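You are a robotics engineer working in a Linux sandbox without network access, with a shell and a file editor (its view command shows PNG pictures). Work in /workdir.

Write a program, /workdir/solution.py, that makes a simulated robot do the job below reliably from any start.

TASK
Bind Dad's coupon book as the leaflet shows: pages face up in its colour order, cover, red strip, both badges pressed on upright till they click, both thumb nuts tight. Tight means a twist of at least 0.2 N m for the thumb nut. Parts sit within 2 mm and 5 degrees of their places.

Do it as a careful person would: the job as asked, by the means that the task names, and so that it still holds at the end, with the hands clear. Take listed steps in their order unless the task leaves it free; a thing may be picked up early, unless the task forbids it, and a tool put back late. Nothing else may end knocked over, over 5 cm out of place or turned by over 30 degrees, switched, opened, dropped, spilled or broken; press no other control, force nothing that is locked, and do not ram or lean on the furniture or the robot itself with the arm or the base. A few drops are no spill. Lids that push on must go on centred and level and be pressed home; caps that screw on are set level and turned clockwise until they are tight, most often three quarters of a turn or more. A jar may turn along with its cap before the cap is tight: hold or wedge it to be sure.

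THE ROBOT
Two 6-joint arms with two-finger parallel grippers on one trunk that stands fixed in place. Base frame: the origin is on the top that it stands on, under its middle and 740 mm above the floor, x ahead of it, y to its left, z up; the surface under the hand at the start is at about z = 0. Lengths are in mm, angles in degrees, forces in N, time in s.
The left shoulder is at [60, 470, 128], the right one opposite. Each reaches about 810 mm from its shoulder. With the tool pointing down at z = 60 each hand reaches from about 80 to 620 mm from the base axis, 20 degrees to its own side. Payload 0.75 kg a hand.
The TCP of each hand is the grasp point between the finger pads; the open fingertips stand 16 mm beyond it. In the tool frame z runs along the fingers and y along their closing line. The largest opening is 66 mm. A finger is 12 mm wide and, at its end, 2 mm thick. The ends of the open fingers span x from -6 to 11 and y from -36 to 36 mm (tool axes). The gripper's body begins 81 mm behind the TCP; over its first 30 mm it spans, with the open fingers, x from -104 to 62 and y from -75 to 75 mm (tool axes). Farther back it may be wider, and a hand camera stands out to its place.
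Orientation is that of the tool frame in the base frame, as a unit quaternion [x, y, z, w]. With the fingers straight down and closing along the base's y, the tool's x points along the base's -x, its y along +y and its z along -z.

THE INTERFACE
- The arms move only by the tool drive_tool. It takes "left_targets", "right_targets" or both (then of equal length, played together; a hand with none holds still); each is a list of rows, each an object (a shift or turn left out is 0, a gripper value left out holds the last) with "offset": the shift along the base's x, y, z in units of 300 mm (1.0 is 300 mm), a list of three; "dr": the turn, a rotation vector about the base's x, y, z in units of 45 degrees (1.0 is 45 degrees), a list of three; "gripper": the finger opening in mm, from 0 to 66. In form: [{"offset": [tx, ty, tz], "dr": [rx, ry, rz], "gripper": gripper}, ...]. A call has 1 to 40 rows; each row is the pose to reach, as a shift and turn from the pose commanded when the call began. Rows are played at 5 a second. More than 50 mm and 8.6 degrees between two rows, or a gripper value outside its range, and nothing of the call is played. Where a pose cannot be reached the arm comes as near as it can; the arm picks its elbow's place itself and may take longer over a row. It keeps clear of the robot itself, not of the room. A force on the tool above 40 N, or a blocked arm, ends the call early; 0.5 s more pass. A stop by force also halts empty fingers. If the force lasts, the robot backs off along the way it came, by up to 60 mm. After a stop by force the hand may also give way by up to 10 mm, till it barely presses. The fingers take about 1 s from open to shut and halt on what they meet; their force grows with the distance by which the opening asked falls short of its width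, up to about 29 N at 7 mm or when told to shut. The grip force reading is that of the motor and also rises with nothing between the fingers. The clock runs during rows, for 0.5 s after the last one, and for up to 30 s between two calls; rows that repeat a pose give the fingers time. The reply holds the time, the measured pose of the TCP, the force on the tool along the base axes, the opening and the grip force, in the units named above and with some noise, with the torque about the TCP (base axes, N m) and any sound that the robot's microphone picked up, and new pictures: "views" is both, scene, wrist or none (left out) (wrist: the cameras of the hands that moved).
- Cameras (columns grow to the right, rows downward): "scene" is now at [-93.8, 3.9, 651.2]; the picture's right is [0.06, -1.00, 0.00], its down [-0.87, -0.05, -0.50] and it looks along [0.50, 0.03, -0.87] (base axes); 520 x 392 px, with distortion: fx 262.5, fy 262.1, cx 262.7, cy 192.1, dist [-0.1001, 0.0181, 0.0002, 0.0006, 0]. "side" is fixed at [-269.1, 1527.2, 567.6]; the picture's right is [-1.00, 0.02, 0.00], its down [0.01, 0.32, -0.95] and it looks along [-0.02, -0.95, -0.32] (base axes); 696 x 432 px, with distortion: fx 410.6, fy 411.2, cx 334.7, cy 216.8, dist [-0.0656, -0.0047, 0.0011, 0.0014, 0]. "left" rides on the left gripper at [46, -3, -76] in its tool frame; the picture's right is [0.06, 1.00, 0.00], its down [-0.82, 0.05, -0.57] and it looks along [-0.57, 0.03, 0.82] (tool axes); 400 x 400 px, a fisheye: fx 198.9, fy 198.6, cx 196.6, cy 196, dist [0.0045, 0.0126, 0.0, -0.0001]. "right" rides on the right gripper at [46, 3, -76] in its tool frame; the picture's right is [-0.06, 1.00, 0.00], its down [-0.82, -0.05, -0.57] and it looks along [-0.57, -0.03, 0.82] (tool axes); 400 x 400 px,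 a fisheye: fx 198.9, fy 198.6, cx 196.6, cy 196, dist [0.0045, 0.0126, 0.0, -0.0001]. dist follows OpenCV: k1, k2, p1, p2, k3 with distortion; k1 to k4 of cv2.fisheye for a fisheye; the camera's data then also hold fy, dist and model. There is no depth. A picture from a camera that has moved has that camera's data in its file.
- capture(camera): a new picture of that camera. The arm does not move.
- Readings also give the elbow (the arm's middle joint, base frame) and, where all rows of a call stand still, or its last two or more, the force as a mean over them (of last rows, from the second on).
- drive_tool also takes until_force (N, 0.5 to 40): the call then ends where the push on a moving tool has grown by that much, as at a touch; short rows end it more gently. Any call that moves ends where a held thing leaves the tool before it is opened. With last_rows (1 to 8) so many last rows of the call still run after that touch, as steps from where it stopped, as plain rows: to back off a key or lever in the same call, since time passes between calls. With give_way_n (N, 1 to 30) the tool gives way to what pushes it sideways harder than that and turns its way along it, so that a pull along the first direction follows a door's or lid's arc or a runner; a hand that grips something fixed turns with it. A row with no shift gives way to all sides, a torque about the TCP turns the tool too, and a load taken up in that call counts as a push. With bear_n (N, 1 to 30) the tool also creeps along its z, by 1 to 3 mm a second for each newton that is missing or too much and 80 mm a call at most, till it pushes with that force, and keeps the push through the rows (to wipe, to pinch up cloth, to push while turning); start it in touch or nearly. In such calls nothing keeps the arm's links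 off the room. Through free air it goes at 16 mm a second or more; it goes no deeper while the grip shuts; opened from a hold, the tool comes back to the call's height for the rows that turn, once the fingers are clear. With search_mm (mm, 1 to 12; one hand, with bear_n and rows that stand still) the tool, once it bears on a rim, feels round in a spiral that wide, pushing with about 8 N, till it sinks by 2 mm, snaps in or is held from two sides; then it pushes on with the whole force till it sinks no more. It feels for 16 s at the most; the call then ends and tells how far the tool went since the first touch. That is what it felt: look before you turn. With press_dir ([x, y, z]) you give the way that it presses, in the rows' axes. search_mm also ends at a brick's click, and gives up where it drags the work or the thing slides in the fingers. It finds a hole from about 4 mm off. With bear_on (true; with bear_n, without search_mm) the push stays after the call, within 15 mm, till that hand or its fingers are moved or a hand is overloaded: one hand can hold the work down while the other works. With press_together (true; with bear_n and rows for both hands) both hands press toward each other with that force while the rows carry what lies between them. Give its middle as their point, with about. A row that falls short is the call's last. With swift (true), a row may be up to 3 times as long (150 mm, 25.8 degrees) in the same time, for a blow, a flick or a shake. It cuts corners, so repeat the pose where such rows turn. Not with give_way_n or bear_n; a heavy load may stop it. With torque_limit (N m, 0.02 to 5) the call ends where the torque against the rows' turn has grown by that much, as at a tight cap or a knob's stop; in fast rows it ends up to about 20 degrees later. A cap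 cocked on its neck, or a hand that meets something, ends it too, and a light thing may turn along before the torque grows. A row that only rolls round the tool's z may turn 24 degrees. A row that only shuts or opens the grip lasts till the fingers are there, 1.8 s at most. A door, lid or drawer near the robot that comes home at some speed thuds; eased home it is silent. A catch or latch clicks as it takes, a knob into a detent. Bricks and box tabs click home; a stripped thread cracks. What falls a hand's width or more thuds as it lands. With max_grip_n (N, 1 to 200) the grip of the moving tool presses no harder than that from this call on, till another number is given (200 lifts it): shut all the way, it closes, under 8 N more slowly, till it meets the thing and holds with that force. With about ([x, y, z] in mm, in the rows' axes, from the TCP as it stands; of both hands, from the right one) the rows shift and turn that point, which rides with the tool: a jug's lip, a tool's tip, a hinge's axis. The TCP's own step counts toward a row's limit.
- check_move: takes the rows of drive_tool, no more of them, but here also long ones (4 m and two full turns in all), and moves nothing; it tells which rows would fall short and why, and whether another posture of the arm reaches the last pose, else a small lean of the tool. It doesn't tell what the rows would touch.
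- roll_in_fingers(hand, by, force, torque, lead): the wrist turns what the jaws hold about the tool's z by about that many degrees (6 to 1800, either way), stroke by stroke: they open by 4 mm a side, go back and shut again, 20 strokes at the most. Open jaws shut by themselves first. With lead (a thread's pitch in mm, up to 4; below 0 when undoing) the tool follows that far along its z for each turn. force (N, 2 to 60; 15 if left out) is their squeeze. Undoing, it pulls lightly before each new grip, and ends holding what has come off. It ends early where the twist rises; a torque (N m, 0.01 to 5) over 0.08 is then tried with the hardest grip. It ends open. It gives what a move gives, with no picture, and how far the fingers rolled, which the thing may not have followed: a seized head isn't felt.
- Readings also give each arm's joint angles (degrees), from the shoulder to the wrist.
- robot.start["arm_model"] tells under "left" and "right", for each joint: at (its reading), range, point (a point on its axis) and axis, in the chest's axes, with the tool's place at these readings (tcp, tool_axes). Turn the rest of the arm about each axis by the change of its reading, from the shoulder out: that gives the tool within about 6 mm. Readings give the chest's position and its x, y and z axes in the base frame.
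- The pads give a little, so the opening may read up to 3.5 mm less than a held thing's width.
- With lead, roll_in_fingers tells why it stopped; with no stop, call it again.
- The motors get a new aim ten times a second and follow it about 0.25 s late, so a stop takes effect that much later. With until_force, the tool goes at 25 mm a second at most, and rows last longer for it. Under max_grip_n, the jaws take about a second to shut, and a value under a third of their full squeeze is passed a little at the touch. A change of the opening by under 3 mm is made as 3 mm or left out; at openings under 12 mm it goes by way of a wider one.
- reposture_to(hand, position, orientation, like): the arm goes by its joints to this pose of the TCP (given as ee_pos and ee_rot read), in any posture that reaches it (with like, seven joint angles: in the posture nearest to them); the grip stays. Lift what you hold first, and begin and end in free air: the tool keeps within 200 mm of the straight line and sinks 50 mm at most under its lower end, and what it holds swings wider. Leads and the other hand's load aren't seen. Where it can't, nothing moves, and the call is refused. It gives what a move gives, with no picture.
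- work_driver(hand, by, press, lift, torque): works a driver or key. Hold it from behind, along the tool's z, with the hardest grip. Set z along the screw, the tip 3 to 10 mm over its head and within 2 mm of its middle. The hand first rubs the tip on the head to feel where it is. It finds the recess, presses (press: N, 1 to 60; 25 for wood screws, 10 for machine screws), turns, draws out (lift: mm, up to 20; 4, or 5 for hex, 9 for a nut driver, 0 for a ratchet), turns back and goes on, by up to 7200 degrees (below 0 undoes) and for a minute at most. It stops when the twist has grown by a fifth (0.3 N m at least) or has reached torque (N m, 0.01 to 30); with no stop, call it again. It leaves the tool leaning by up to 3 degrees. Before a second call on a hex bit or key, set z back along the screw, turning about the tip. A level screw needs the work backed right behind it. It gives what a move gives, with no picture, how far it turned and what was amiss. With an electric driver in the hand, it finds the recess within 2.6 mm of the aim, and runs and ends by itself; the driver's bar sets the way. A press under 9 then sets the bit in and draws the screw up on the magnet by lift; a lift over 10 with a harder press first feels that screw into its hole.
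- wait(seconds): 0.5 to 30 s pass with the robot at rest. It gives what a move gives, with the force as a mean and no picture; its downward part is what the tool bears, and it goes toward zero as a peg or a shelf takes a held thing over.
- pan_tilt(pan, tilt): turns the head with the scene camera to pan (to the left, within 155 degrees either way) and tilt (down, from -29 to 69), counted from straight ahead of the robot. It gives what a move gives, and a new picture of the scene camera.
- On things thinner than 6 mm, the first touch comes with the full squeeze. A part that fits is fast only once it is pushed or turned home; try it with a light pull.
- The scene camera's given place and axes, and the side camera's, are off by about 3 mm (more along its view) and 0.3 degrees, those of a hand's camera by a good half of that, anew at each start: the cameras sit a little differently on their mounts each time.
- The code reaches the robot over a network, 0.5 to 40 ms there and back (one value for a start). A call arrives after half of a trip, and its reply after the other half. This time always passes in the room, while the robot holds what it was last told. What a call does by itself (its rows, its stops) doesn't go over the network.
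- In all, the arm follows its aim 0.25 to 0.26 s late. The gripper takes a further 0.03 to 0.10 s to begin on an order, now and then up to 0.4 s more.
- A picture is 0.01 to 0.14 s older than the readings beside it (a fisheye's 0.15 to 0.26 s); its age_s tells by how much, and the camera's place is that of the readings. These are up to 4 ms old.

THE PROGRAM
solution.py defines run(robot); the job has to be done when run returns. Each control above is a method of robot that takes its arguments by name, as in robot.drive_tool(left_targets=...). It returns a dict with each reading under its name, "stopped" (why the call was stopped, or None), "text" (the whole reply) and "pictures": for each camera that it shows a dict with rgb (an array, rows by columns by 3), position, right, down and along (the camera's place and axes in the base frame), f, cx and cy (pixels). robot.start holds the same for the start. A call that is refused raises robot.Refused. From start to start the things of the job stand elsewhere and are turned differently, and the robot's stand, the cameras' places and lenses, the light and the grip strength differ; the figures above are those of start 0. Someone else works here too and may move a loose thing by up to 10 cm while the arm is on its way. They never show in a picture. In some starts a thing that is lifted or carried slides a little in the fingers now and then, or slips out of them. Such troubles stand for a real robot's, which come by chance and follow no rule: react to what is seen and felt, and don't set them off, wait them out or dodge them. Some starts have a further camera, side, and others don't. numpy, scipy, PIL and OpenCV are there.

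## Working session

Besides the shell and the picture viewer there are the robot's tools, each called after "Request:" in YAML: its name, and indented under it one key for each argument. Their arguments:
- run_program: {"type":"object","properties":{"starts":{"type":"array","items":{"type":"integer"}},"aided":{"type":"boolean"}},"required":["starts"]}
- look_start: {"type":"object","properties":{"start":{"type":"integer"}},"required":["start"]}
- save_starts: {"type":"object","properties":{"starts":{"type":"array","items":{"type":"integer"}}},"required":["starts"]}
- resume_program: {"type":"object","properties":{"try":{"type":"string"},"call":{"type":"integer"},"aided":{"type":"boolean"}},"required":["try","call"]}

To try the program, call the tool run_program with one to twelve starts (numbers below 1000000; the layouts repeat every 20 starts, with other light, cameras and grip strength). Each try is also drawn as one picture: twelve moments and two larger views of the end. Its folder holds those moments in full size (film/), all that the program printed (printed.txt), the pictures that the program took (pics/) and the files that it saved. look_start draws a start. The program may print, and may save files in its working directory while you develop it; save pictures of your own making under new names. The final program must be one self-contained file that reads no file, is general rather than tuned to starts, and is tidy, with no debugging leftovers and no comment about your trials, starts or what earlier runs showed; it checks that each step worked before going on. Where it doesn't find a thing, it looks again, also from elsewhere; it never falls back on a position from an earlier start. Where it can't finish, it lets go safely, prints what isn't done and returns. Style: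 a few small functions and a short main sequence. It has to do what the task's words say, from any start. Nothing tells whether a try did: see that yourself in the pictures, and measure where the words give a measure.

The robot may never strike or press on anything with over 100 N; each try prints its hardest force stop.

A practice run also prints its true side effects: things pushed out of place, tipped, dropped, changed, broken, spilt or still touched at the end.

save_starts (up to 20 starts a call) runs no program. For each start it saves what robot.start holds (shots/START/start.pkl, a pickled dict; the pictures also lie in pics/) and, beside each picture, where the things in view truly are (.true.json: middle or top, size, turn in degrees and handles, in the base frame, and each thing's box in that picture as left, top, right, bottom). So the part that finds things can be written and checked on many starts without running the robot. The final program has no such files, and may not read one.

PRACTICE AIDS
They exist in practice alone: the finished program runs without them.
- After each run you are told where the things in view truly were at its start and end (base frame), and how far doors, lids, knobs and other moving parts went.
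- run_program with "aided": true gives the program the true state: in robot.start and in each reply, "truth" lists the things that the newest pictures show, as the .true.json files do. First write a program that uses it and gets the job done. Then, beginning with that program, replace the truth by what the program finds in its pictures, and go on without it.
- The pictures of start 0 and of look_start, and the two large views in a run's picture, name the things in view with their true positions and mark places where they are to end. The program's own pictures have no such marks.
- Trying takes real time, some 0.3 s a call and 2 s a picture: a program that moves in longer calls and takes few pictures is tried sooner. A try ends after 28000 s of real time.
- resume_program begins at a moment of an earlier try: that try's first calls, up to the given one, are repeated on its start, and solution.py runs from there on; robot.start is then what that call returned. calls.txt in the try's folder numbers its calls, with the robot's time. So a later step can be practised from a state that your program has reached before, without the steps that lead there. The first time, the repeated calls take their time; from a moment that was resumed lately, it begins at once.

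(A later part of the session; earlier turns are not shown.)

Request:
run_program:
  starts: [101,103,104,106,110,114,116,119]
  aided: true

```text
start 101: the program ran to its end; ended at 561 s after 226 calls; force stops 0; side effects: none; picture: runs/035_start101/film.png
truly, at the start (base frame, mm): book back board middle [250.0, -65.0, 23.0], turned -1.0 degrees; coupon page middle [335.0, 332.0, 20.0], turned -91.0 degrees; coupon page middle [369.0, 193.0, 20.0], turned -1.0 degrees; coupon page middle [433.0, -323.0, 20.0], turned -89.0 degrees; coupon page middle [245.0, 334.0, 20.0], turned -91.0 degrees; coupon page middle [253.0, -327.0, 20.0], turned -89.0 degrees; coupon page middle [425.0, 331.0, 20.0], turned -91.0 degrees; book front board middle [343.0, -319.0, 22.0], turned -89.0 degrees; spine strip middle [340.0, -212.0, 21.0], turned 1.0 degrees; star badge middle [233.0, 195.0, 11.0], turned -91.0 degrees; thumb nut middle [216.0, -192.0, 13.0], turned -51.0 degrees; heart badge middle [439.0, -159.0, 11.0], turned -89.0 degrees; thumb nut middle [334.0, -161.0, 13.0], turned -89.0 degrees; cover tray middle [341.0, -274.0, 9.0], turned -89.0 degrees; page tray middle [335.0, 288.0, 9.0], turned -91.0 degrees; coupon book leaflet middle [622.0, 21.0, 133.0], turned -89.0 degrees
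truly, at the end (base frame, mm): book back board middle [232.0, -5.0, 23.0], turned 179.0 degrees; coupon page middle [225.0, -1.0, 29.0], turned 179.0 degrees; coupon page middle [368.0, 193.0, 20.0], turned -1.0 degrees; coupon page middle [433.0, -323.0, 20.0], turned -89.0 degrees; coupon page middle [245.0, 334.0, 20.0], turned -91.0 degrees; coupon page middle [253.0, -327.0, 20.0], turned -89.0 degrees; coupon page middle [425.0, 331.0, 20.0], turned -91.0 degrees; book front board middle [343.0, -319.0, 22.0], turned -89.0 degrees; spine strip middle [340.0, -212.0, 21.0], turned 1.0 degrees; star badge middle [233.0, 195.0, 11.0], turned -91.0 degrees; thumb nut middle [216.0, -192.0, 13.0], turned -51.0 degrees; heart badge middle [439.0, -159.0, 11.0], turned -89.0 degrees; thumb nut middle [334.0, -161.0, 13.0], turned -89.0 degrees; page tray middle [335.0, 288.0, 9.0], turned -91.0 degrees; cover tray middle [341.0, -274.0, 9.0], turned -89.0 degrees; red t-shirt middle [629.0, 410.0, 35.0], its own corners (two of the hem, then the upper outer ends) [[548.0, 415.0, 2.0], [624.0, 433.0, 1.0], [645.0, 312.0, 1.0], [568.0, 483.0, 3.0]], the middle of its top edge [721.0, 357.0, 2.0], 17% lying open
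truly, parts that move: blue gift mailer front wall turns from 90 (shut) to 0 (open) degrees: 0 at the start, 0 to 0 on the way, 0 at the end
back board: stopped in row 14 (right hand): the held thing left the tool
red page: stopped in row 7 (left hand): the held thing left the tool
red page: the left hand does not come to rest where it should
red page: [245.   1.  71.] is out of the right arm's reach
red page: the left hand does not come to rest where it should
red page: [229.   1.  71.] is out of the right arm's reach
red page: the left hand does not come to rest where it should
red page: [245.   1.  71.] is out of the right arm's reach
red page: the left hand does not come to rest where it should
Not done: red page, orange page, yellow page, green page, blue page, white page, cover, strip, star

start 103: the program ran to its end; ended at 1157 s after 533 calls; force stops 0; side effects: none; picture: runs/035_start103/film.png
truly, at the start (base frame, mm): book back board middle [239.0, 31.0, 23.0], turned -15.0 degrees; coupon page middle [342.0, 377.0, 20.0], turned -93.0 degrees; coupon page middle [372.0, 236.0, 20.0], turned -3.0 degrees; coupon page middle [437.0, -319.0, 20.0], turned -89.0 degrees; coupon page middle [253.0, 381.0, 20.0], turned -93.0 degrees; coupon page middle [257.0, -323.0, 20.0], turned -89.0 degrees; coupon page middle [432.0, 372.0, 20.0], turned -93.0 degrees; book front board middle [347.0, -315.0, 22.0], turned -89.0 degrees; spine strip middle [345.0, -208.0, 21.0], turned 1.0 degrees; star badge middle [236.0, 243.0, 11.0], turned -93.0 degrees; thumb nut middle [188.0, -311.0, 7.0], turned -114.0 degrees; heart badge middle [444.0, -155.0, 11.0], turned -89.0 degrees; thumb nut middle [339.0, -157.0, 13.0], turned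 -89.0 degrees; cover tray middle [346.0, -270.0, 9.0], turned -89.0 degrees; page tray middle [340.0, 333.0, 9.0], turned -93.0 degrees; coupon book leaflet middle [620.0, 4.0, 133.0], turned -87.0 degrees
truly, at the end (base frame, mm): book back board middle [239.0, 9.0, 23.0], turned -176.0 degrees; coupon page middle [240.0, 9.0, 9.0], turned -177.0 degrees; coupon page middle [240.0, 10.0, 12.0], turned -176.0 degrees; coupon page middle [240.0, 9.0, 15.0], turned -176.0 degrees; coupon page middle [240.0, 9.0, 18.0], turned -177.0 degrees; coupon page middle [240.0, 9.0, 21.0], turned -177.0 degrees; coupon page middle [238.0, 8.0, 24.0], turned -177.0 degrees; book front board middle [244.0, 9.0, 29.0], turned -176.0 degrees; spine strip middle [260.0, -36.0, 31.0], turned 77.0 degrees; star badge middle [236.0, 243.0, 11.0], turned -93.0 degrees; thumb nut middle [188.0, -311.0, 7.0], turned -114.0 degrees; heart badge middle [444.0, -155.0, 11.0], turned -89.0 degrees; thumb nut middle [339.0, -157.0, 13.0], turned -89.0 degrees; page tray middle [340.0, 333.0, 9.0], turned -93.0 degrees; cover tray middle [346.0, -270.0, 9.0], turned -89.0 degrees; red t-shirt middle [629.0, 410.0, 35.0], its own corners (two of the hem, then the upper outer ends) [[548.0, 415.0, 2.0], [624.0, 433.0, 1.0], [645.0, 312.0, 1.0], [568.0, 483.0, 3.0]], the middle of its top edge [721.0, 357.0, 2.0], 17% lying open
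white page: the fingers missed the white page
strip: [259. -36.  70.] is out of the left arm's reach
strip: the strip has moved
strip: the fingers missed the strip
strip: the strip has moved
strip: the strip has moved
strip: the strip has moved
strip: the strip has moved
strip: the strip has moved
Not done: strip, star badge, heart badge, first thumb nut, second thumb nut (the strip does not get

start 104: the program ran to its end; ended at 2241 s after 1031 calls; force stops 0; side effects: none; picture: runs/035_start104/film.png
truly, at the start (base frame, mm): book back board middle [269.0, 91.0, 23.0], turned 26.0 degrees; coupon page middle [355.0, 367.0, 20.0], turned -90.0 degrees; coupon page middle [392.0, 228.0, 20.0], turned 0.0 degrees; coupon page middle [440.0, -316.0, 20.0], turned -91.0 degrees; coupon page middle [265.0, 366.0, 20.0], turned -90.0 degrees; coupon page middle [260.0, -313.0, 20.0], turned -91.0 degrees; coupon page middle [445.0, 368.0, 20.0], turned -90.0 degrees; book front board middle [350.0, -308.0, 22.0], turned -91.0 degrees; spine strip middle [352.0, -202.0, 21.0], turned -1.0 degrees; star badge middle [256.0, 227.0, 11.0], turned -90.0 degrees; thumb nut middle [240.0, -173.0, 13.0], turned -5.0 degrees; heart badge middle [453.0, -153.0, 11.0], turned -91.0 degrees; thumb nut middle [349.0, -150.0, 13.0], turned -91.0 degrees; cover tray middle [351.0, -263.0, 9.0], turned -91.0 degrees; page tray middle [355.0, 323.0, 9.0], turned -90.0 degrees; coupon book leaflet middle [615.0, 20.0, 133.0], turned -90.0 degrees
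truly, at the end (base frame, mm): book back board middle [225.0, 7.0, 23.0], turned -180.0 degrees; coupon page middle [225.0, 7.0, 9.0], turned -180.0 degrees; coupon page middle [225.0, 6.0, 12.0], turned -180.0 degrees; coupon page middle [224.0, 7.0, 15.0], turned -179.0 degrees; coupon page middle [226.0, 7.0, 18.0], turned -180.0 degrees; coupon page middle [225.0, 7.0, 21.0], turned -180.0 degrees; coupon page middle [226.0, 7.0, 24.0], turned -180.0 degrees; book front board middle [232.0, 7.0, 29.0], turned -180.0 degrees; spine strip middle [232.0, -13.0, 31.0], turned -179.0 degrees; star badge middle [286.0, 19.0, 33.0], turned -179.0 degrees; thumb nut middle [240.0, -173.0, 13.0], turned -5.0 degrees; heart badge middle [285.0, -2.0, 40.0], turned -58.0 degrees; thumb nut middle [349.0, -150.0, 13.0], turned -91.0 degrees; cover tray middle [351.0, -263.0, 9.0], turned -91.0 degrees; door lever middle [772.0, 812.0, 281.0], turned to -0.0 degrees (shut 0.0, open 40.0); napkin middle [642.0, -323.0, 22.0], its own corners [[614.0, -223.0, 1.0], [655.0, -347.0, 1.0], [661.0, -428.0, 1.0], [585.0, -259.0, 1.0]], 24% lying open
truly, parts that move: blue gift mailer front wall turns from 90 (shut) to 0 (open) degrees: 0 at the start, 0 to 0 on the way, 0 at the end; blue gift mailer right front ear turns from 90 (shut) to 0 (open) degrees: -0 at the start, -0 to -0 on the way, -0 at the end; blue gift mailer left front ear turns from 90 (shut) to 0 (open) degrees: -0 at the start, -0 to -0 on the way, -0 at the end; door lever turns from 0 (shut) to 40 (open) degrees: -0 at the start, -0 to -0 on the way, -0 at the end; blue gift mailer left inner wall turns from 90 (shut) to 0 (open) degrees: 0 at the start, 0 to 0 on the way, 0 at the end; door turns from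 0 (shut) to 100 (open) degrees: 0 at the start, 0 to 0 on the way, 0 at the end
heart badge: the heart badge is not to be seen
heart badge: the heart badge is not to be seen
heart badge: the heart badge is not to be seen
heart badge: the heart badge is not to be seen
heart badge: the heart badge is not to be seen
heart badge: the heart badge is not to be seen
heart badge: the heart badge is not to be seen
Not done: heart badge, first thumb nut, second thumb nut (the heart badge does not get into its plac

start 106: the program ran to its end; ended at 2903 s after 1450 calls; force stops 3, the hardest at 48 N; side effects: none; picture: runs/035_start106/film.png
truly, at the start (base frame, mm): book back board middle [280.0, 50.0, 23.0], turned 152.0 degrees; coupon page middle [340.0, 348.0, 20.0], turned -88.0 degrees; coupon page middle [380.0, 211.0, 20.0], turned 2.0 degrees; coupon page middle [445.0, -331.0, 20.0], turned -90.0 degrees; coupon page middle [250.0, 346.0, 20.0], turned -88.0 degrees; coupon page middle [265.0, -331.0, 20.0], turned -90.0 degrees; coupon page middle [430.0, 351.0, 20.0], turned -88.0 degrees; book front board middle [355.0, -325.0, 22.0], turned -90.0 degrees; spine strip middle [355.0, -218.0, 21.0], turned 0.0 degrees; star badge middle [244.0, 206.0, 11.0], turned -88.0 degrees; thumb nut middle [232.0, -166.0, 13.0], turned -41.0 degrees; heart badge middle [455.0, -167.0, 11.0], turned -90.0 degrees; thumb nut middle [350.0, -167.0, 13.0], turned -90.0 degrees; page tray middle [341.0, 304.0, 9.0], turned -88.0 degrees; cover tray middle [355.0, -280.0, 9.0], turned -90.0 degrees; coupon book leaflet middle [623.0, 54.0, 133.0], turned -89.0 degrees
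truly, at the end (base frame, mm): book back board middle [31.0, 139.0, 25.0], turned 43.0 degrees; coupon page middle [28.0, 141.0, 33.0], turned 42.0 degrees; coupon page middle [29.0, 140.0, 30.0], turned 42.0 degrees; coupon page middle [30.0, 140.0, 28.0], turned 42.0 degrees; coupon page middle [31.0, 139.0, 25.0], turned 42.0 degrees; coupon page middle [31.0, 138.0, 22.0], turned 42.0 degrees; coupon page middle [33.0, 137.0, 20.0], turned 42.0 degrees; book front board middle [30.0, 131.0, 15.0], turned 42.0 degrees; spine strip middle [42.0, 118.0, 20.0], turned 42.0 degrees; star badge middle [-17.0, 103.0, 8.0], turned 112.0 degrees; thumb nut middle [12.0, 85.0, 11.0], turned 27.0 degrees; thumb nut middle [351.0, -169.0, 13.0], turned -90.0 degrees; cover tray middle [356.0, -282.0, 9.0], turned -90.0 degrees; napkin middle [642.0, -323.0, 22.0], its own corners [[614.0, -223.0, 1.0], [655.0, -347.0, 1.0], [661.0, -428.0, 1.0], [585.0, -259.0, 1.0]], 24% lying open; door lever middle [772.0, 812.0, 281.0], turned to -0.0 degrees (shut 0.0, open 40.0); red t-shirt middle [629.0, 410.0, 35.0], its own corners (two of the hem, then the upper outer ends) [[548.0, 415.0, 2.0], [624.0, 433.0, 1.0], [645.0, 312.0, 1.0], [568.0, 483.0, 3.0]], the middle of its top edge [721.0, 357.0, 2.0], 17% lying open
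truly, parts that move: blue gift mailer front wall turns from 90 (shut) to 0 (open) degrees: 0 at the start, 0 to 0 on the way, 0 at the end; blue gift mailer left front ear turns from 90 (shut) to 0 (open) degrees: -0 at the start, -0 to -0 on the way, -0 at the end; blue gift mailer left inner wall turns from 90 (shut) to 0 (open) degrees: 0 at the start, 0 to 0 on the way, 0 at the end; door lever turns from 0 (shut) to 40 (open) degrees: -0 at the start, -0 to -0 on the way, -0 at the end; door turns from 0 (shut) to 100 (open) degrees: 0 at the start, 0 to 0 on the way, 0 at the end; blue gift mailer left wall top turns from 90 (shut) to 0 (open) degrees: 0 at the start, 0 to 0 on the way, 0 at the end
star badge: [231.  96.  70.] is out of the right arm's reach
first thumb nut: the book has moved
first thumb nut: the first thumb nut has moved
first thumb nut: stopped in row 13 (left hand): the force on the tool passed its limit at 47 N (the 
first thumb nut: stopped in row 5 (left hand): the force on the tool passed its limit at 48 N (the r
first thumb nut: the first thumb nut is not to be seen
first thumb nut: the first thumb nut is not to be seen
first thumb nut: stopped in row 10 (left hand): the force on the tool passed its limit at 44 N (the 
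first thumb nut: the first thumb nut is not to be seen
Not done: first thumb nut, second thumb nut (the first thumb nut does not get into its place).

start 110: the program ran to its end; ended at 2750 s after 1249 calls; force stops 0; side effects: none; picture: runs/035_start110/film.png
truly, at the start (base frame, mm): book back board middle [363.0, 100.0, 23.0], turned 11.0 degrees; coupon page middle [340.0, 409.0, 20.0], turned -100.0 degrees; coupon page middle [352.0, 266.0, 20.0], turned -10.0 degrees; coupon page middle [445.0, -281.0, 20.0], turned -90.0 degrees; coupon page middle [251.0, 424.0, 20.0], turned -100.0 degrees; coupon page middle [265.0, -281.0, 20.0], turned -90.0 degrees; coupon page middle [429.0, 393.0, 20.0], turned -100.0 degrees; book front board middle [355.0, -275.0, 22.0], turned -90.0 degrees; spine strip middle [355.0, -168.0, 21.0], turned 0.0 degrees; star badge middle [218.0, 289.0, 11.0], turned -100.0 degrees; thumb nut middle [169.0, -253.0, 7.0], turned 175.0 degrees; heart badge middle [455.0, -117.0, 11.0], turned -90.0 degrees; thumb nut middle [350.0, -117.0, 13.0], turned -90.0 degrees; page tray middle [333.0, 365.0, 9.0], turned -100.0 degrees; cover tray middle [355.0, -230.0, 9.0], turned -90.0 degrees; coupon book leaflet middle [615.0, 70.0, 133.0], turned -90.0 degrees
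truly, at the end (base frame, mm): book back board middle [240.0, 13.0, 23.0], turned 179.0 degrees; coupon page middle [241.0, 14.0, 9.0], turned 179.0 degrees; coupon page middle [241.0, 13.0, 12.0], turned 179.0 degrees; coupon page middle [240.0, 13.0, 15.0], turned 179.0 degrees; coupon page middle [241.0, 13.0, 18.0], turned 180.0 degrees; coupon page middle [240.0, 13.0, 21.0], turned 179.0 degrees; coupon page middle [241.0, 13.0, 24.0], turned 179.0 degrees; book front board middle [247.0, 14.0, 29.0], turned 179.0 degrees; spine strip middle [247.0, -7.0, 31.0], turned 179.0 degrees; star badge middle [301.0, 25.0, 33.0], turned -37.0 degrees; thumb nut middle [169.0, -253.0, 7.0], turned 175.0 degrees; heart badge middle [60.0, -210.0, 5.0], turned 155.0 degrees; thumb nut middle [350.0, -119.0, 13.0], turned -89.0 degrees; page tray middle [333.0, 365.0, 9.0], turned -100.0 degrees; cover tray middle [355.0, -231.0, 9.0], turned -90.0 degrees; red t-shirt middle [629.0, 460.0, 35.0], its own corners (two of the hem, then the upper outer ends) [[548.0, 465.0, 2.0], [624.0, 483.0, 1.0], [645.0, 362.0, 1.0], [568.0, 533.0, 3.0]], the middle of its top edge [720.0, 407.0, 2.0], 17% lying open
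truly, parts that move: blue gift mailer front wall turns from 90 (shut) to 0 (open) degrees: 0 at the start, 0 to 0 on the way, 0 at the end; blue gift mailer right front ear turns from 90 (shut) to 0 (open) degrees: -0 at the start, -0 to -0 on the way, -0 at the end; blue gift mailer right outer wall turns from 90 (shut) to 0 (open) degrees: -0 at the start, -0 to -0 on the way, -0 at the end; blue gift mailer left front ear turns from 90 (shut) to 0 (open) degrees: -0 at the start, -0 to -0 on the way, -0 at the end
back board: stopped in row 5 (left hand): the held thing left the tool
orange page: stopped in row 14 (left hand): the held thing left the tool
heart badge: stopped in row 6 (right hand): the held thing left the tool
heart badge: the heart badge is not to be seen
heart badge: the heart badge is not to be seen
heart badge: the heart badge is not to be seen
heart badge: the heart badge is not to be seen
heart badge: the heart badge is not to be seen
heart badge: the heart badge is not to be seen
Not done: heart badge, first thumb nut, second thumb nut (the heart badge does not get into its plac

start 114: the program ran to its end; ended at 2891 s after 1419 calls; force stops 0; side effects: none; picture: runs/035_start114/film.png
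truly, at the start (base frame, mm): book back board middle [372.0, 36.0, 23.0], turned -176.0 degrees; coupon page middle [338.0, 330.0, 20.0], turned -98.0 degrees; coupon page middle [355.0, 188.0, 20.0], turned -8.0 degrees; coupon page middle [429.0, -316.0, 20.0], turned -90.0 degrees; coupon page middle [249.0, 342.0, 20.0], turned -98.0 degrees; coupon page middle [249.0, -315.0, 20.0], turned -90.0 degrees; coupon page middle [427.0, 319.0, 20.0], turned -98.0 degrees; book front board middle [339.0, -310.0, 22.0], turned -90.0 degrees; spine strip middle [340.0, -203.0, 21.0], turned 0.0 degrees; star badge middle [220.0, 206.0, 11.0], turned -98.0 degrees; thumb nut middle [244.0, -170.0, 13.0], turned 93.0 degrees; heart badge middle [440.0, -153.0, 11.0], turned -90.0 degrees; thumb nut middle [335.0, -152.0, 13.0], turned -90.0 degrees; cover tray middle [339.0, -265.0, 9.0], turned -90.0 degrees; page tray middle [332.0, 287.0, 9.0], turned -98.0 degrees; coupon book leaflet middle [615.0, 20.0, 133.0], turned -90.0 degrees
truly, at the end (base frame, mm): book back board middle [243.0, -6.0, 23.0], turned 175.0 degrees; coupon page middle [242.0, -5.0, 10.0], turned 175.0 degrees; coupon page middle [242.0, -6.0, 12.0], turned 175.0 degrees; coupon page middle [242.0, -7.0, 15.0], turned 175.0 degrees; coupon page middle [242.0, -6.0, 18.0], turned 175.0 degrees; coupon page middle [243.0, -7.0, 21.0], turned 175.0 degrees; coupon page middle [244.0, -6.0, 24.0], turned 175.0 degrees; book front board middle [250.0, -7.0, 30.0], turned 175.0 degrees; spine strip middle [248.0, -27.0, 31.0], turned 175.0 degrees; star badge middle [305.0, 0.0, 34.0], turned 175.0 degrees; thumb nut middle [21.0, -125.0, 10.0], turned -138.0 degrees; heart badge middle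 [197.0, 10.0, 34.0], turned 173.0 degrees; thumb nut middle [292.0, -30.0, 41.0], turned -174.0 degrees; page tray middle [332.0, 287.0, 9.0], turned -98.0 degrees; cover tray middle [339.0, -269.0, 9.0], turned -89.0 degrees; red t-shirt middle [629.0, 410.0, 35.0], its own corners (two of the hem, then the upper outer ends) [[548.0, 415.0, 2.0], [624.0, 433.0, 1.0], [645.0, 312.0, 1.0], [568.0, 483.0, 3.0]], the middle of its top edge [721.0, 357.0, 2.0], 17% lying open
first thumb nut: the fingers missed the first thumb nut
first thumb nut: the fingers missed the first thumb nut
first thumb nut: stopped in row 3 (left hand): the held thing left the tool
second thumb nut: the right hand does not come to rest where it should
second thumb nut: stopped in row 5 (right hand): the held thing left the tool
second thumb nut: the fingers missed the second thumb nut
second thumb nut: the second thumb nut has shifted in the fingers
second thumb nut: the right hand does not come to rest where it should
second thumb nut: the second thumb nut has moved
second thumb nut: the right hand does not come to rest where it should
second thumb nut: the right hand does not come to rest where it should
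second thumb nut: the right hand does not come to rest where it should
Not done: second thumb nut (the second thumb nut does not get into its place).

start 116: the program ran to its end; ended at 2846 s after 1308 calls; force stops 0; side effects: none; picture: runs/035_start116/film.png
truly, at the start (base frame, mm): book back board middle [316.0, 37.0, 23.0], turned 163.0 degrees; coupon page middle [351.0, 366.0, 20.0], turned -89.0 degrees; coupon page middle [389.0, 227.0, 20.0], turned 1.0 degrees; coupon page middle [445.0, -331.0, 20.0], turned -90.0 degrees; coupon page middle [261.0, 364.0, 20.0], turned -89.0 degrees; coupon page middle [265.0, -331.0, 20.0], turned -90.0 degrees; coupon page middle [441.0, 367.0, 20.0], turned -89.0 degrees; book front board middle [355.0, -325.0, 22.0], turned -90.0 degrees; spine strip middle [355.0, -218.0, 21.0], turned 0.0 degrees; star badge middle [253.0, 225.0, 11.0], turned -89.0 degrees; thumb nut middle [195.0, -163.0, 7.0], turned -49.0 degrees; heart badge middle [455.0, -167.0, 11.0], turned -90.0 degrees; thumb nut middle [350.0, -167.0, 13.0], turned -90.0 degrees; cover tray middle [355.0, -280.0, 9.0], turned -90.0 degrees; page tray middle [352.0, 322.0, 9.0], turned -89.0 degrees; coupon book leaflet middle [615.0, 20.0, 133.0], turned -90.0 degrees
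truly, at the end (base frame, mm): book back board middle [148.0, 10.0, 23.0], turned 164.0 degrees; coupon page middle [148.0, 10.0, 9.0], turned 164.0 degrees; coupon page middle [148.0, 10.0, 12.0], turned 164.0 degrees; coupon page middle [148.0, 10.0, 15.0], turned 164.0 degrees; coupon page middle [148.0, 10.0, 18.0], turned 164.0 degrees; coupon page middle [149.0, 10.0, 21.0], turned 164.0 degrees; coupon page middle [149.0, 10.0, 24.0], turned 164.0 degrees; book front board middle [154.0, 8.0, 29.0], turned 164.0 degrees; spine strip middle [149.0, -11.0, 31.0], turned 164.0 degrees; star badge middle [209.0, 5.0, 33.0], turned 165.0 degrees; thumb nut middle [191.0, -24.0, 44.0], turned 46.0 degrees; heart badge middle [105.0, 34.0, 33.0], turned 164.0 degrees; thumb nut middle [354.0, -159.0, 13.0], turned -90.0 degrees; page tray middle [352.0, 322.0, 9.0], turned -89.0 degrees; cover tray middle [357.0, -277.0, 9.0], turned -90.0 degrees; red t-shirt middle [629.0, 410.0, 35.0], its own corners (two of the hem, then the upper outer ends) [[548.0, 415.0, 2.0], [624.0, 433.0, 1.0], [645.0, 312.0, 1.0], [568.0, 483.0, 3.0]], the middle of its top edge [721.0, 357.0, 2.0], 17% lying open
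orange page: something beside the orange page is in the way
orange page: the orange page is not to be seen
orange page: the orange page is not to be seen
first thumb nut: the book has moved
second thumb nut: the right hand does not come to rest where it should
second thumb nut: the right hand does not come to rest where it should
second thumb nut: the right hand does not come to rest where it should
second thumb nut: the right hand does not come to rest where it should
second thumb nut: the right hand does not come to rest where it should
second thumb nut: the right hand does not come to rest where it should
second thumb nut: the right hand does not come to rest where it should
second thumb nut: the right hand does not come to rest where it should
second thumb nut: the right hand does not come to rest where it should
Not done: second thumb nut (the second thumb nut does not get into its place).

start 119: the program ran to its end; ended at 2813 s after 1399 calls; force stops 0; side effects: none; picture: runs/035_start119/film.png
truly, at the start (base frame, mm): book back board middle [336.0, 13.0, 23.0], turned 132.0 degrees; coupon page middle [354.0, 349.0, 20.0], turned -91.0 degrees; coupon page middle [387.0, 210.0, 20.0], turned -1.0 degrees; coupon page middle [445.0, -331.0, 20.0], turned -90.0 degrees; coupon page middle [264.0, 351.0, 20.0], turned -91.0 degrees; coupon page middle [265.0, -331.0, 20.0], turned -90.0 degrees; coupon page middle [444.0, 347.0, 20.0], turned -91.0 degrees; book front board middle [355.0, -325.0, 22.0], turned -90.0 degrees; spine strip middle [355.0, -218.0, 21.0], turned 0.0 degrees; star badge middle [251.0, 213.0, 11.0], turned -91.0 degrees; thumb nut middle [265.0, -167.0, 13.0], turned -90.0 degrees; heart badge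 middle [455.0, -167.0, 11.0], turned -90.0 degrees; thumb nut middle [350.0, -167.0, 13.0], turned -90.0 degrees; cover tray middle [355.0, -280.0, 9.0], turned -90.0 degrees; page tray middle [353.0, 306.0, 9.0], turned -91.0 degrees; coupon book leaflet middle [622.0, 17.0, 133.0], turned -90.0 degrees
truly, at the end (base frame, mm): book back board middle [248.0, 8.0, 23.0], turned -180.0 degrees; coupon page middle [248.0, 9.0, 10.0], turned -180.0 degrees; coupon page middle [248.0, 7.0, 12.0], turned -180.0 degrees; coupon page middle [247.0, 8.0, 15.0], turned -180.0 degrees; coupon page middle [248.0, 8.0, 18.0], turned -180.0 degrees; coupon page middle [248.0, 8.0, 21.0], turned -180.0 degrees; coupon page middle [249.0, 8.0, 24.0], turned 180.0 degrees; book front board middle [255.0, 8.0, 30.0], turned 180.0 degrees; spine strip middle [255.0, -12.0, 31.0], turned 180.0 degrees; star badge middle [309.0, 20.0, 34.0], turned 108.0 degrees; thumb nut middle [299.0, -12.0, 41.0], turned -77.0 degrees; heart badge middle [201.0, 21.0, 34.0], turned 178.0 degrees; thumb nut middle [209.0, -12.0, 46.0], turned -112.0 degrees; page tray middle [353.0, 305.0, 9.0], turned -91.0 degrees; cover tray middle [355.0, -280.0, 9.0], turned -90.0 degrees; red t-shirt middle [629.0, 410.0, 35.0], its own corners (two of the hem, then the upper outer ends) [[548.0, 415.0, 2.0], [624.0, 433.0, 1.0], [645.0, 312.0, 1.0], [568.0, 483.0, 3.0]], the middle of its top edge [721.0, 357.0, 2.0], 17% lying open
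star badge: the star badge has shifted in the fingers
heart badge: the heart badge has moved
heart badge: [386.  32.  70.] is out of the right arm's reach
heart badge: the heart badge has shifted in the fingers
first thumb nut: tight at 0.48 N m
second thumb nut: [381. -13. 128.] is out of the right arm's reach
second thumb nut: [382. -13. 128.] is out of the right arm's reach
The book is bound.
```

```bash
cd /workdir; wc -l src/*.py; cat src/p1.py src/p3.py
```

```text
  182 src/p1.py
  172 src/p2.py
  249 src/p3.py
  214 src/p4.py
  343 src/p5.py
 1160 total
"""Bind the coupon book: six pages, cover, strip, two badges and two thumb nuts.

The head camera finds the flat parts. Each arm then works out its own errors from
hand-camera pictures of them, and measures every part again before, while and after
it handles it. Poses are 4x4 matrices in the base frame, in mm and degrees. A part's
pose is that of the middle of its top face, a hand's that of its fingertips, z up.
"""
from contextlib import suppress
from dataclasses import dataclass, replace

import cv2
import numpy as np
from numpy.linalg import inv, norm
from scipy.spatial.transform import Rotation


class Trouble(Exception):
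    """A step did not work."""


# ---------------------------------------------------------------- geometry

def pose(six):
    """Pose(s) from a shift and a rotation vector."""
    six = np.array(six, float)
    matrix = np.tile(np.eye(4), six.shape[:-1] + (1, 1))
    matrix[..., :3, :3] = Rotation.from_rotvec(six[..., 3:], degrees=True).as_matrix()
    matrix[..., :3, 3] = six[..., :3]
    return matrix


def at(x=0, y=0, z=0, yaw=0):
    return pose([x, y, z, 0, 0, yaw])


def gap(to, start):
    """Shift and rotation vector that lead from one pose to another."""
    turn = Rotation.from_matrix((to @ inv(start))[..., :3, :3]).as_rotvec(degrees=True)
    return np.concatenate([to[..., :3, 3] - start[..., :3, 3], turn], -1)


def yaw_of(place):
    return np.degrees(np.arctan2(place[1, 0], place[0, 0]))


def level(place):
    return at(*place[:3, 3], yaw_of(place))


def carry(place, points):
    return np.asarray(points, float) @ place[:3, :3].T + place[:3, 3]


def unit(vectors):
    return vectors / norm(vectors, axis=-1, keepdims=True)


def adjust(errors, values, spread, scales):
    """Robust least squares, for values that are expected within spread of zero."""
    prior = np.asarray(spread, float) ** -2
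    for scale in scales:
        now = errors(values)
        slope = np.array([errors(values + step) - now for step in np.eye(len(values)) / 1e3]) * 1e3
        weighted = slope / (1 + (now / scale) ** 2)
        values = values - np.linalg.solve(weighted @ slope.T + np.diag(prior),
                                          weighted @ now + prior * values)
    return values


# ------------------------------------------------------------------- parts

def rectangle(length, width):
    return np.array([(-1, -1), (1, -1), (1, 1), (-1, 1)]) * (length / 2, width / 2)


def rosette(radii):
    """Polygon with corners at these distances from its middle, the first one along x."""
    angle = np.linspace(0, 2 * np.pi, len(radii), endpoint=False)
    return np.c_[np.cos(angle), np.sin(angle)] * np.array(radii)[:, None]


BADGE, NUT, BORE = rosette([11] * 36), rosette([12.8] * 36), rosette([2.8] * 12)
STAR = rosette([8, 3.3] * 5)
LOBE = np.array([(5.5, 1.5), (6, 3), (5.7, 4.8), (4.7, 6), (3.2, 6.7), (1.6, 6.6), (0, 5.6)])
HEART = np.vstack([(4.1, 0), LOBE, (-5.6, 0), LOBE[::-1] * (1, -1)])
PAGE_ORDER = "red", "orange", "yellow", "green", "blue", "white"
TABLE, TRAY, RACK, STUD_TOP, POST_TOP = 0, 6, 18, 33, 47
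POSTS = (-45, 20), (45, 20)
HUB = 5     # how far the hub stands out under the head of a nut


@dataclass(eq=False)
class Part:
    name: str
    colour: str
    outline: np.ndarray
    thickness: float
    rest: float                 # height of what it is laid out on
    seat: np.ndarray            # its place in the book, whose spine is toward y and tabs toward x
    symmetry: float = 180       # the turn after which its shape repeats
    mark: np.ndarray = None     # outline of the emblem or hole of a small part, upright along x
    tint: tuple = None          # how the mark differs from the face in red, green and blue
    place: np.ndarray = None    # where it was last seen
    upset: bool = False         # it does not lie face up, and its place is only that of its middle
    clicked: bool = False

    @property
    def width(self):
        return np.ptp(self.outline[:, 1])

    @property
    def gape(self):
        """An opening of the fingers that clears the part."""
        return min(self.width + 10, 66)

    @property
    def small(self):
        return self.mark is not None

    @property
    def travel(self):
        """How far above its seat the part meets the tip of its posts or stud."""
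        return (STUD_TOP if "badge" in self.name else POST_TOP) + self.thickness - self.seat[2, 3]

    def lift(self, seat):
        """How far above a seat the part is at its highest hole."""
        holes = [(0, 0, 0)] if self.small else [(x, y - self.seat[1, 3], 0) for x, y in POSTS]
        return carry(self.place, holes)[:, 2].max() - seat[2, 3]

    def askew(self, seat):
        return abs((gap(self.place, seat)[5] + self.symmetry / 2) % self.symmetry - self.symmetry / 2)

    def corners(self, margin=0):
        flat = self.outline + margin * np.sign(self.outline)
        return carry(self.place, np.pad(flat, ((0, 0), (0, 1))))


def make_parts():
    board = Part("back board", "black", rectangle(152, 58), 8, TABLE, at(6, 0, 8))
    leaves = [Part(colour + " page", colour, rectangle(140, 58), 3, RACK, at(z=11 + 3 * index))
              for index, colour in enumerate(PAGE_ORDER)]
    leaves += [Part("cover", "black", rectangle(140, 58), 3, RACK, at(z=29)),
               Part("strip", "red", rectangle(140, 16), 5, RACK, at(0, 20, 34))]
    badges = [Part("star badge", "yellow", BADGE, 9, TRAY, at(-54, -12, 38, 90), 72, STAR, (1, -1, 0)),
              Part("heart badge", "red", BADGE, 9, TRAY, at(54, -12, 38, 90), 360, HEART, (0, 1, 0))]
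    nuts = [Part(name, "brass", NUT, 14, TRAY, at(*post, 48), 1, BORE, (-1, 0, 0))
            for name, post in zip(("first thumb nut", "second thumb nut"), POSTS)]
    return board, leaves, badges, nuts


class Book:
    """The parts that are in place, and those that are not yet."""

    def __init__(self, parts):
        self.bound, self.loose = [], parts
        self.site = at(235, np.mean([part.place[1, 3] for part in parts if not part.small]) / 4, 0, 180)

    @property
    def sheets(self):
        return [part for part in self.bound if not part.small]

    @property
    def fittings(self):
        return [part for part in self.bound if part.small]

    def under(self, part):
        return next(sheet for sheet in self.sheets if sheet.seat[2, 3] == part.seat[2, 3] - part.thickness)

    def mask(self, view, wanted):
        """Keep the badges and nuts that are on from being taken for another part."""
        for part in self.fittings:
            if part is not wanted:
                view.hide(np.vstack([part.corners(2), part.corners(2) - (0, 0, part.thickness)]))

    def seat(self, part, sheet=None):
        """Where a part belongs, going by where a sheet, or else the top one, was last seen."""
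        if not self.bound:
            return self.site @ part.seat
        sheet = sheet or self.sheets[-1]
        return level(sheet.place) @ inv(sheet.seat) @ part.seat


# -------------------------------------------------------------------- arms

REAL_JOINTS = [0, 1, 3, 4, 5, 6]
TIPS = pose([0, 0, 16, 0, 180, 0])                    # the hand's frame in the tool's
DRAG = np.array([0.11, 0.7, 0.5, 0.18, 0.2, 0.2])     # how far friction holds each joint back
MOST_LEAD = np.array([1.5, 2.2, 2.2, 2, 3.2, 2])      # a greater miss comes from a touch, not from sag
RUN_UP = np.array([1.2, -1.8, -1.6, 2, 2, 2])         # the joints' way into an exact stop
FINGER = np.array([(-13, -2, -1), (3, -2, -1), (-13, 4, -1), (-26, 22, 51),
                   (-33, 60, 71), (28, -2, 66), (28, 0, 91), (28, 60, 91)])
# Likely size of an arm's errors: its stand, its joints' zeros, their sag, its camera's mount
ERROR_SPREAD = np.array([[6, 6, 6, 0.5, 0.5, 0.5], [3] * 6, [0.05, 0.3, 0.3, 0.05, 0.2, 0.05],
                         [2, 2, 3, 0.35, 0.25, 0.25]])
CRUISE = 70
STIFFNESS = 0.8     # N for each mm by which the hand is held off its aim


def solve(target, joints, model):
    """The joint angles near the given ones that bring a model's hand to a pose, or None."""
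    for _ in range(30):
        error = gap(target, model(joints + np.eye(7, 6, -1) / 1e3))
        if abs(error[0]).max() < 1e-3:
            return joints
        step = np.linalg.lstsq((error[0] - error[1:]).T * 1e3, error[0], rcond=None)[0]
        joints = joints + step * min(1, 15 / abs(step).max())
    return None


class Arm:
    """One arm with its gripper and camera, and a model of where they truly are."""

    def __init__(self, robot, hand):
        self.robot, self.hand, self.side = robot, hand, 1 if hand == "left" else -1
        model, chest = robot.start["arm_model"][hand], np.array(robot.start["chest position"])
        self.zero, self.range, points, axes = (np.array(model[key], float)[REAL_JOINTS]
                                               for key in ("at", "range", "point", "axis"))
        self.shoulder = points[1] + chest
        self.rest = at(*self.shoulder[:2], 214) @ at(240)
        self.twists = np.zeros((6, 4, 4))
        self.twists[:, :3, :3] = np.cross(np.eye(3), unit(axes)[:, None])
        self.twists[:, :3, 3] = np.cross(points + chest, unit(axes))
        turn = Rotation.from_matrix(np.transpose(model["tool_axes"]))
        self.home = pose([*(model["tcp"] + chest), *turn.as_rotvec(degrees=True)]) @ TIPS
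        self.errors, self.drag, self.lead = np.zeros((4, 6)), np.zeros(6), np.zeros(6)
        self.read(robot.start)
        self.goal, self.aim = self.joints, level(self.place) @ inv(TIPS)
        self.mount = inv(self.place) @ camera_of(robot.start["pictures"][hand])
        self.held = None        # pose of the part in the fingers, in the hand's frame
        self.torques = [0.1]    # what the wrist has read while it turned, mostly its own friction
        self.clicks, self.other = 0, None

    def nominal(self, joints):
        """The hand's pose as the robot reads it."""
        place = np.eye(4)
        for twist, angle in zip(self.twists, np.radians(joints - self.zero).T[..., None, None]):
            place = place @ (np.eye(4) + np.sin(angle) * twist + (1 - np.cos(angle)) * twist @ twist)
        return place @ self.home

    def actual(self, joints):
        """The hand's pose with the arm's errors."""
        stand, zeros, sag, _ = self.errors
        return pose(stand) @ self.nominal(joints + zeros + sag * (80 - joints[..., 2:3]) / 40)

    def posture(self, place):
        """Rough joint angles for a pose with the fingers down."""
        x, y, _ = place[:3, 3] - self.shoulder
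        swing = np.degrees(np.arctan2(-self.side * y, x))
        return np.array([swing, 10, 80, 0, 90, (swing + self.side * yaw_of(place) + 180) % 360 - 180])

    def joints_for(self, place):
        joints = solve(place, self.posture(place), self.actual)
        if joints is None or np.any(joints != joints.clip(*(self.range + (4, -4)).T)):
            raise Trouble(f"{place[:3, 3].round()} is out of the {self.hand} arm's reach")
        return joints

    def distance(self, part):
        return norm(part.place[:2, 3] - self.shoulder[:2])

    def wrist(self, place):
        """How far anticlockwise of its middle the wrist is at a pose."""
        return self.side * self.posture(place)[5]

    def handiest(self, place):
        """A pose or its half turn, whichever needs less roll of the wrist."""
        return place @ at(yaw=180 * (abs(self.wrist(place)) > 90))

    def read(self, reply):
        self.reply, self.opening = reply, reply[self.hand + "_opening"]
        turn = Rotation.from_quat(reply[self.hand + "_ee_rot"]).as_rotvec(degrees=True)
        coarse = np.array(reply[self.hand + "_joint angles"])[REAL_JOINTS]
        fine = solve(pose([*reply[self.hand + "_ee_pos"], *turn]) @ TIPS, coarse, self.nominal)
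        self.joints = coarse if fine is None else fine

    @property
    def place(self):
        return self.actual(self.joints)

    @property
    def push(self):
        return self.reply[self.hand + "_ft_force"][2]

    def camera(self, joints):
        return self.actual(joints) @ self.mount @ pose(self.errors[3])

    def look(self):
        """Take a picture, with the fingers and the lens's rim masked out."""
        self.play([self.goal], views="wrist")
        picture = self.reply["pictures"][self.hand]
        view = View(picture, self.camera(self.joints), np.zeros(picture["rgb"].shape[:2], np.uint8),
                    self.joints)
        cv2.circle(view.clear, (round(picture["cx"]), round(picture["cy"])), 214, 1, -1)
        for side in (1, -1):
            view.hide(carry(self.place, (FINGER + (0, self.opening / 2, 0)) * (1, side, 1)))
        return view

    def look_from(self, place):
        """Take a picture with open fingers from a pose, or from as near to it as the arm reaches."""
        out = (place[:3, 3] - self.shoulder)[:2]
        self.travel(at(*unit(out) * np.clip(norm(out), 170, 600 - place[2, 3] / 2) - out) @ place, gripper=66)
        return self.look()

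    def play(self, path, gripper=None, moving=True, **options):
        """Take the joints along a path, aiming ahead of each by its drag and by its lead."""
        for first in range(0, len(path), 40):
            start, rows = self.aim, []
            for joints in path[first:first + 40]:
                self.drag = np.clip(self.drag + 2 * moving * (joints - self.goal), -DRAG, DRAG)
                self.goal, self.aim = joints, self.nominal(joints + self.drag + self.lead) @ inv(TIPS)
                step = gap(self.aim, start)
                rows.append({"offset": list(step[:3] / 300), "dr": list(step[3:] / 45)})
            if gripper is not None:
                rows[0]["gripper"] = gripper
            try:
                self.read(self.robot.drive_tool(**{self.hand + "_targets": rows}, **options))
            except self.robot.Refused as refusal:
                self.goal, self.aim, self.lead = self.joints, start, np.zeros(6)
                raise Trouble(refusal) from refusal
            heard = str(self.reply.get("heard"))
            self.clicks += heard.count("snap") + heard.count("click") - heard.count("pop")
            if stop := self.reply["stopped"]:
                self.goal, self.aim = self.joints, self.nominal(self.joints) @ inv(TIPS)
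                raise Trouble(stop.split(";")[0])

    def learn(self, share):
        """Allow for this share of the last miss in the moves to come."""
        lead = np.clip(self.lead + share * (self.goal - self.joints), -MOST_LEAD, MOST_LEAD)
        self.goal, self.lead = self.goal + self.lead - lead, lead

    def stay(self, joints):
        """Keep to some joint angles while the wrist works: friction lets go then, so aim against the drift."""
        self.goal, self.drag, self.lead = joints, np.zeros(6), self.lead + joints - self.joints

    def line(self, start, target, stride):
        """Joint angles along a straight way of the hand, with the wrist kept in its range."""
        origin, end = self.actual(start)[:3, 3], self.joints_for(target)
        tenths = self.actual(np.linspace(start, end, 11))
        swing = max(*abs(end - start), *norm(gap(tenths[1:], tenths[:-1])[:, 3:], axis=1) * 10)
        count = int(max(norm(target[:3, 3] - origin) / stride, swing / 7)) + 1
        path = []
        for share in np.arange(1, count + 1) / count:
            joints = start + share * (end - start)
            place = self.actual(joints)
            place[:3, 3] = origin + share * (target[:3, 3] - origin)
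            straight = solve(place, joints, self.actual)
            path.append(joints if straight is None else straight)
        return path

    def move(self, *targets, stride=22, **options):
        path = [self.goal]
        for target in targets:
            path += self.line(path[-1], target, stride)
        self.play(path[1:] + path[-1:], **options)

    def rise(self, height, stride=4, **options):
        """Go straight up, or down if the height is below zero."""
        self.move(at(z=height) @ self.actual(self.goal), stride=stride, **options)

    def travel(self, target, **options):
        """Go to a pose by a way that is above everything on the table."""
        ends = [at(z=CRUISE - place[2, 3]) @ place
                for place in (self.actual(self.goal), target) if place[2, 3] < CRUISE]
        self.move(*ends, target, **options)
        self.learn(0.5)

    def settle(self, target, within):
        """Stop exactly at a pose. Joints that stick make no small steps, so each try has a run-up."""
        self.move(target)
        joints = self.goal
        for attempt in range(12):
            self.play([joints + RUN_UP * share
                       for share in (0.5, 1, 1, 0.6, 0.35, 0.2, 0.1, 0.04, 0, 0, 0)])
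            x, y, z, *turn = gap(target, self.place)
            note("   settle", np.array([x, y, z, *turn]))
            if norm([x, y, z / 5, turn[2] * 0.8]) < within * (1 + attempt / 8):
                return
            self.learn(0.4 if attempt else 0.8)
        raise Trouble(f"the {self.hand} hand does not come to rest where it should")

    def sink(self, height):
        """Go straight down to a height, or until something holds the hand up."""
        lags = []
        while (way := self.place[2, 3] - height) > 1.5:
            lags.append(gap(self.place, self.actual(self.goal))[2])
            note("   sink", way, lags[-1], self.push)
            if lags[-1] > lags[0] + 4.5 or self.push > 12:
                return
            self.rise(-min(way, 14), 3)

    def bear(self, force):
        """Press straight down with a force, by aiming beyond the touch the way that the joints give."""
        depth = (force - self.push) / STIFFNESS
        heights = self.actual(self.joints + np.eye(7, 6, -1) / 1e3)[:, 2, 3]
        slope = (heights[1:] - heights[0]) * 1e3
        end = self.goal - depth * slope / (slope @ slope)
        self.play(np.linspace(self.goal, end, int(abs(depth) / 4) + 2), moving=False)
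        note("   bear", force, self.reply[self.hand + "_ft_force"], self.place[:3, 3])

    def ease(self):
        """Stop pressing, without lifting off."""
        if self.push > 7:
            self.play(np.linspace(self.goal, self.joints, 4), moving=False)
            note("   ease", self.reply[self.hand + "_ft_force"], self.place[:3, 3])

    def roll(self, angle):
        """Turn the wrist clockwise."""
        end = self.goal - (0, 0, 0, 0, 0, self.side * angle)
        self.play([*np.linspace(self.goal, end, abs(angle) // 16 + 3)[1:], end])

    def twist(self, angle):
        """Turn what the fingers hold clockwise."""
        self.roll(angle)
        self.torques.append(self.reply[self.hand + "_torque"][2])

    @property
    def resistance(self):
        """The torque that the last twist met, without the wrist's own friction."""
        return self.torques[-1] - np.median(self.torques)

    def grip(self, opening):
        self.play([self.goal] * 4, gripper=opening)

    @property
    def parked(self):
        return norm(gap(self.place, self.rest)[:3]) < 40

    def park(self):
        if not self.parked:
            self.travel(self.rest)
```

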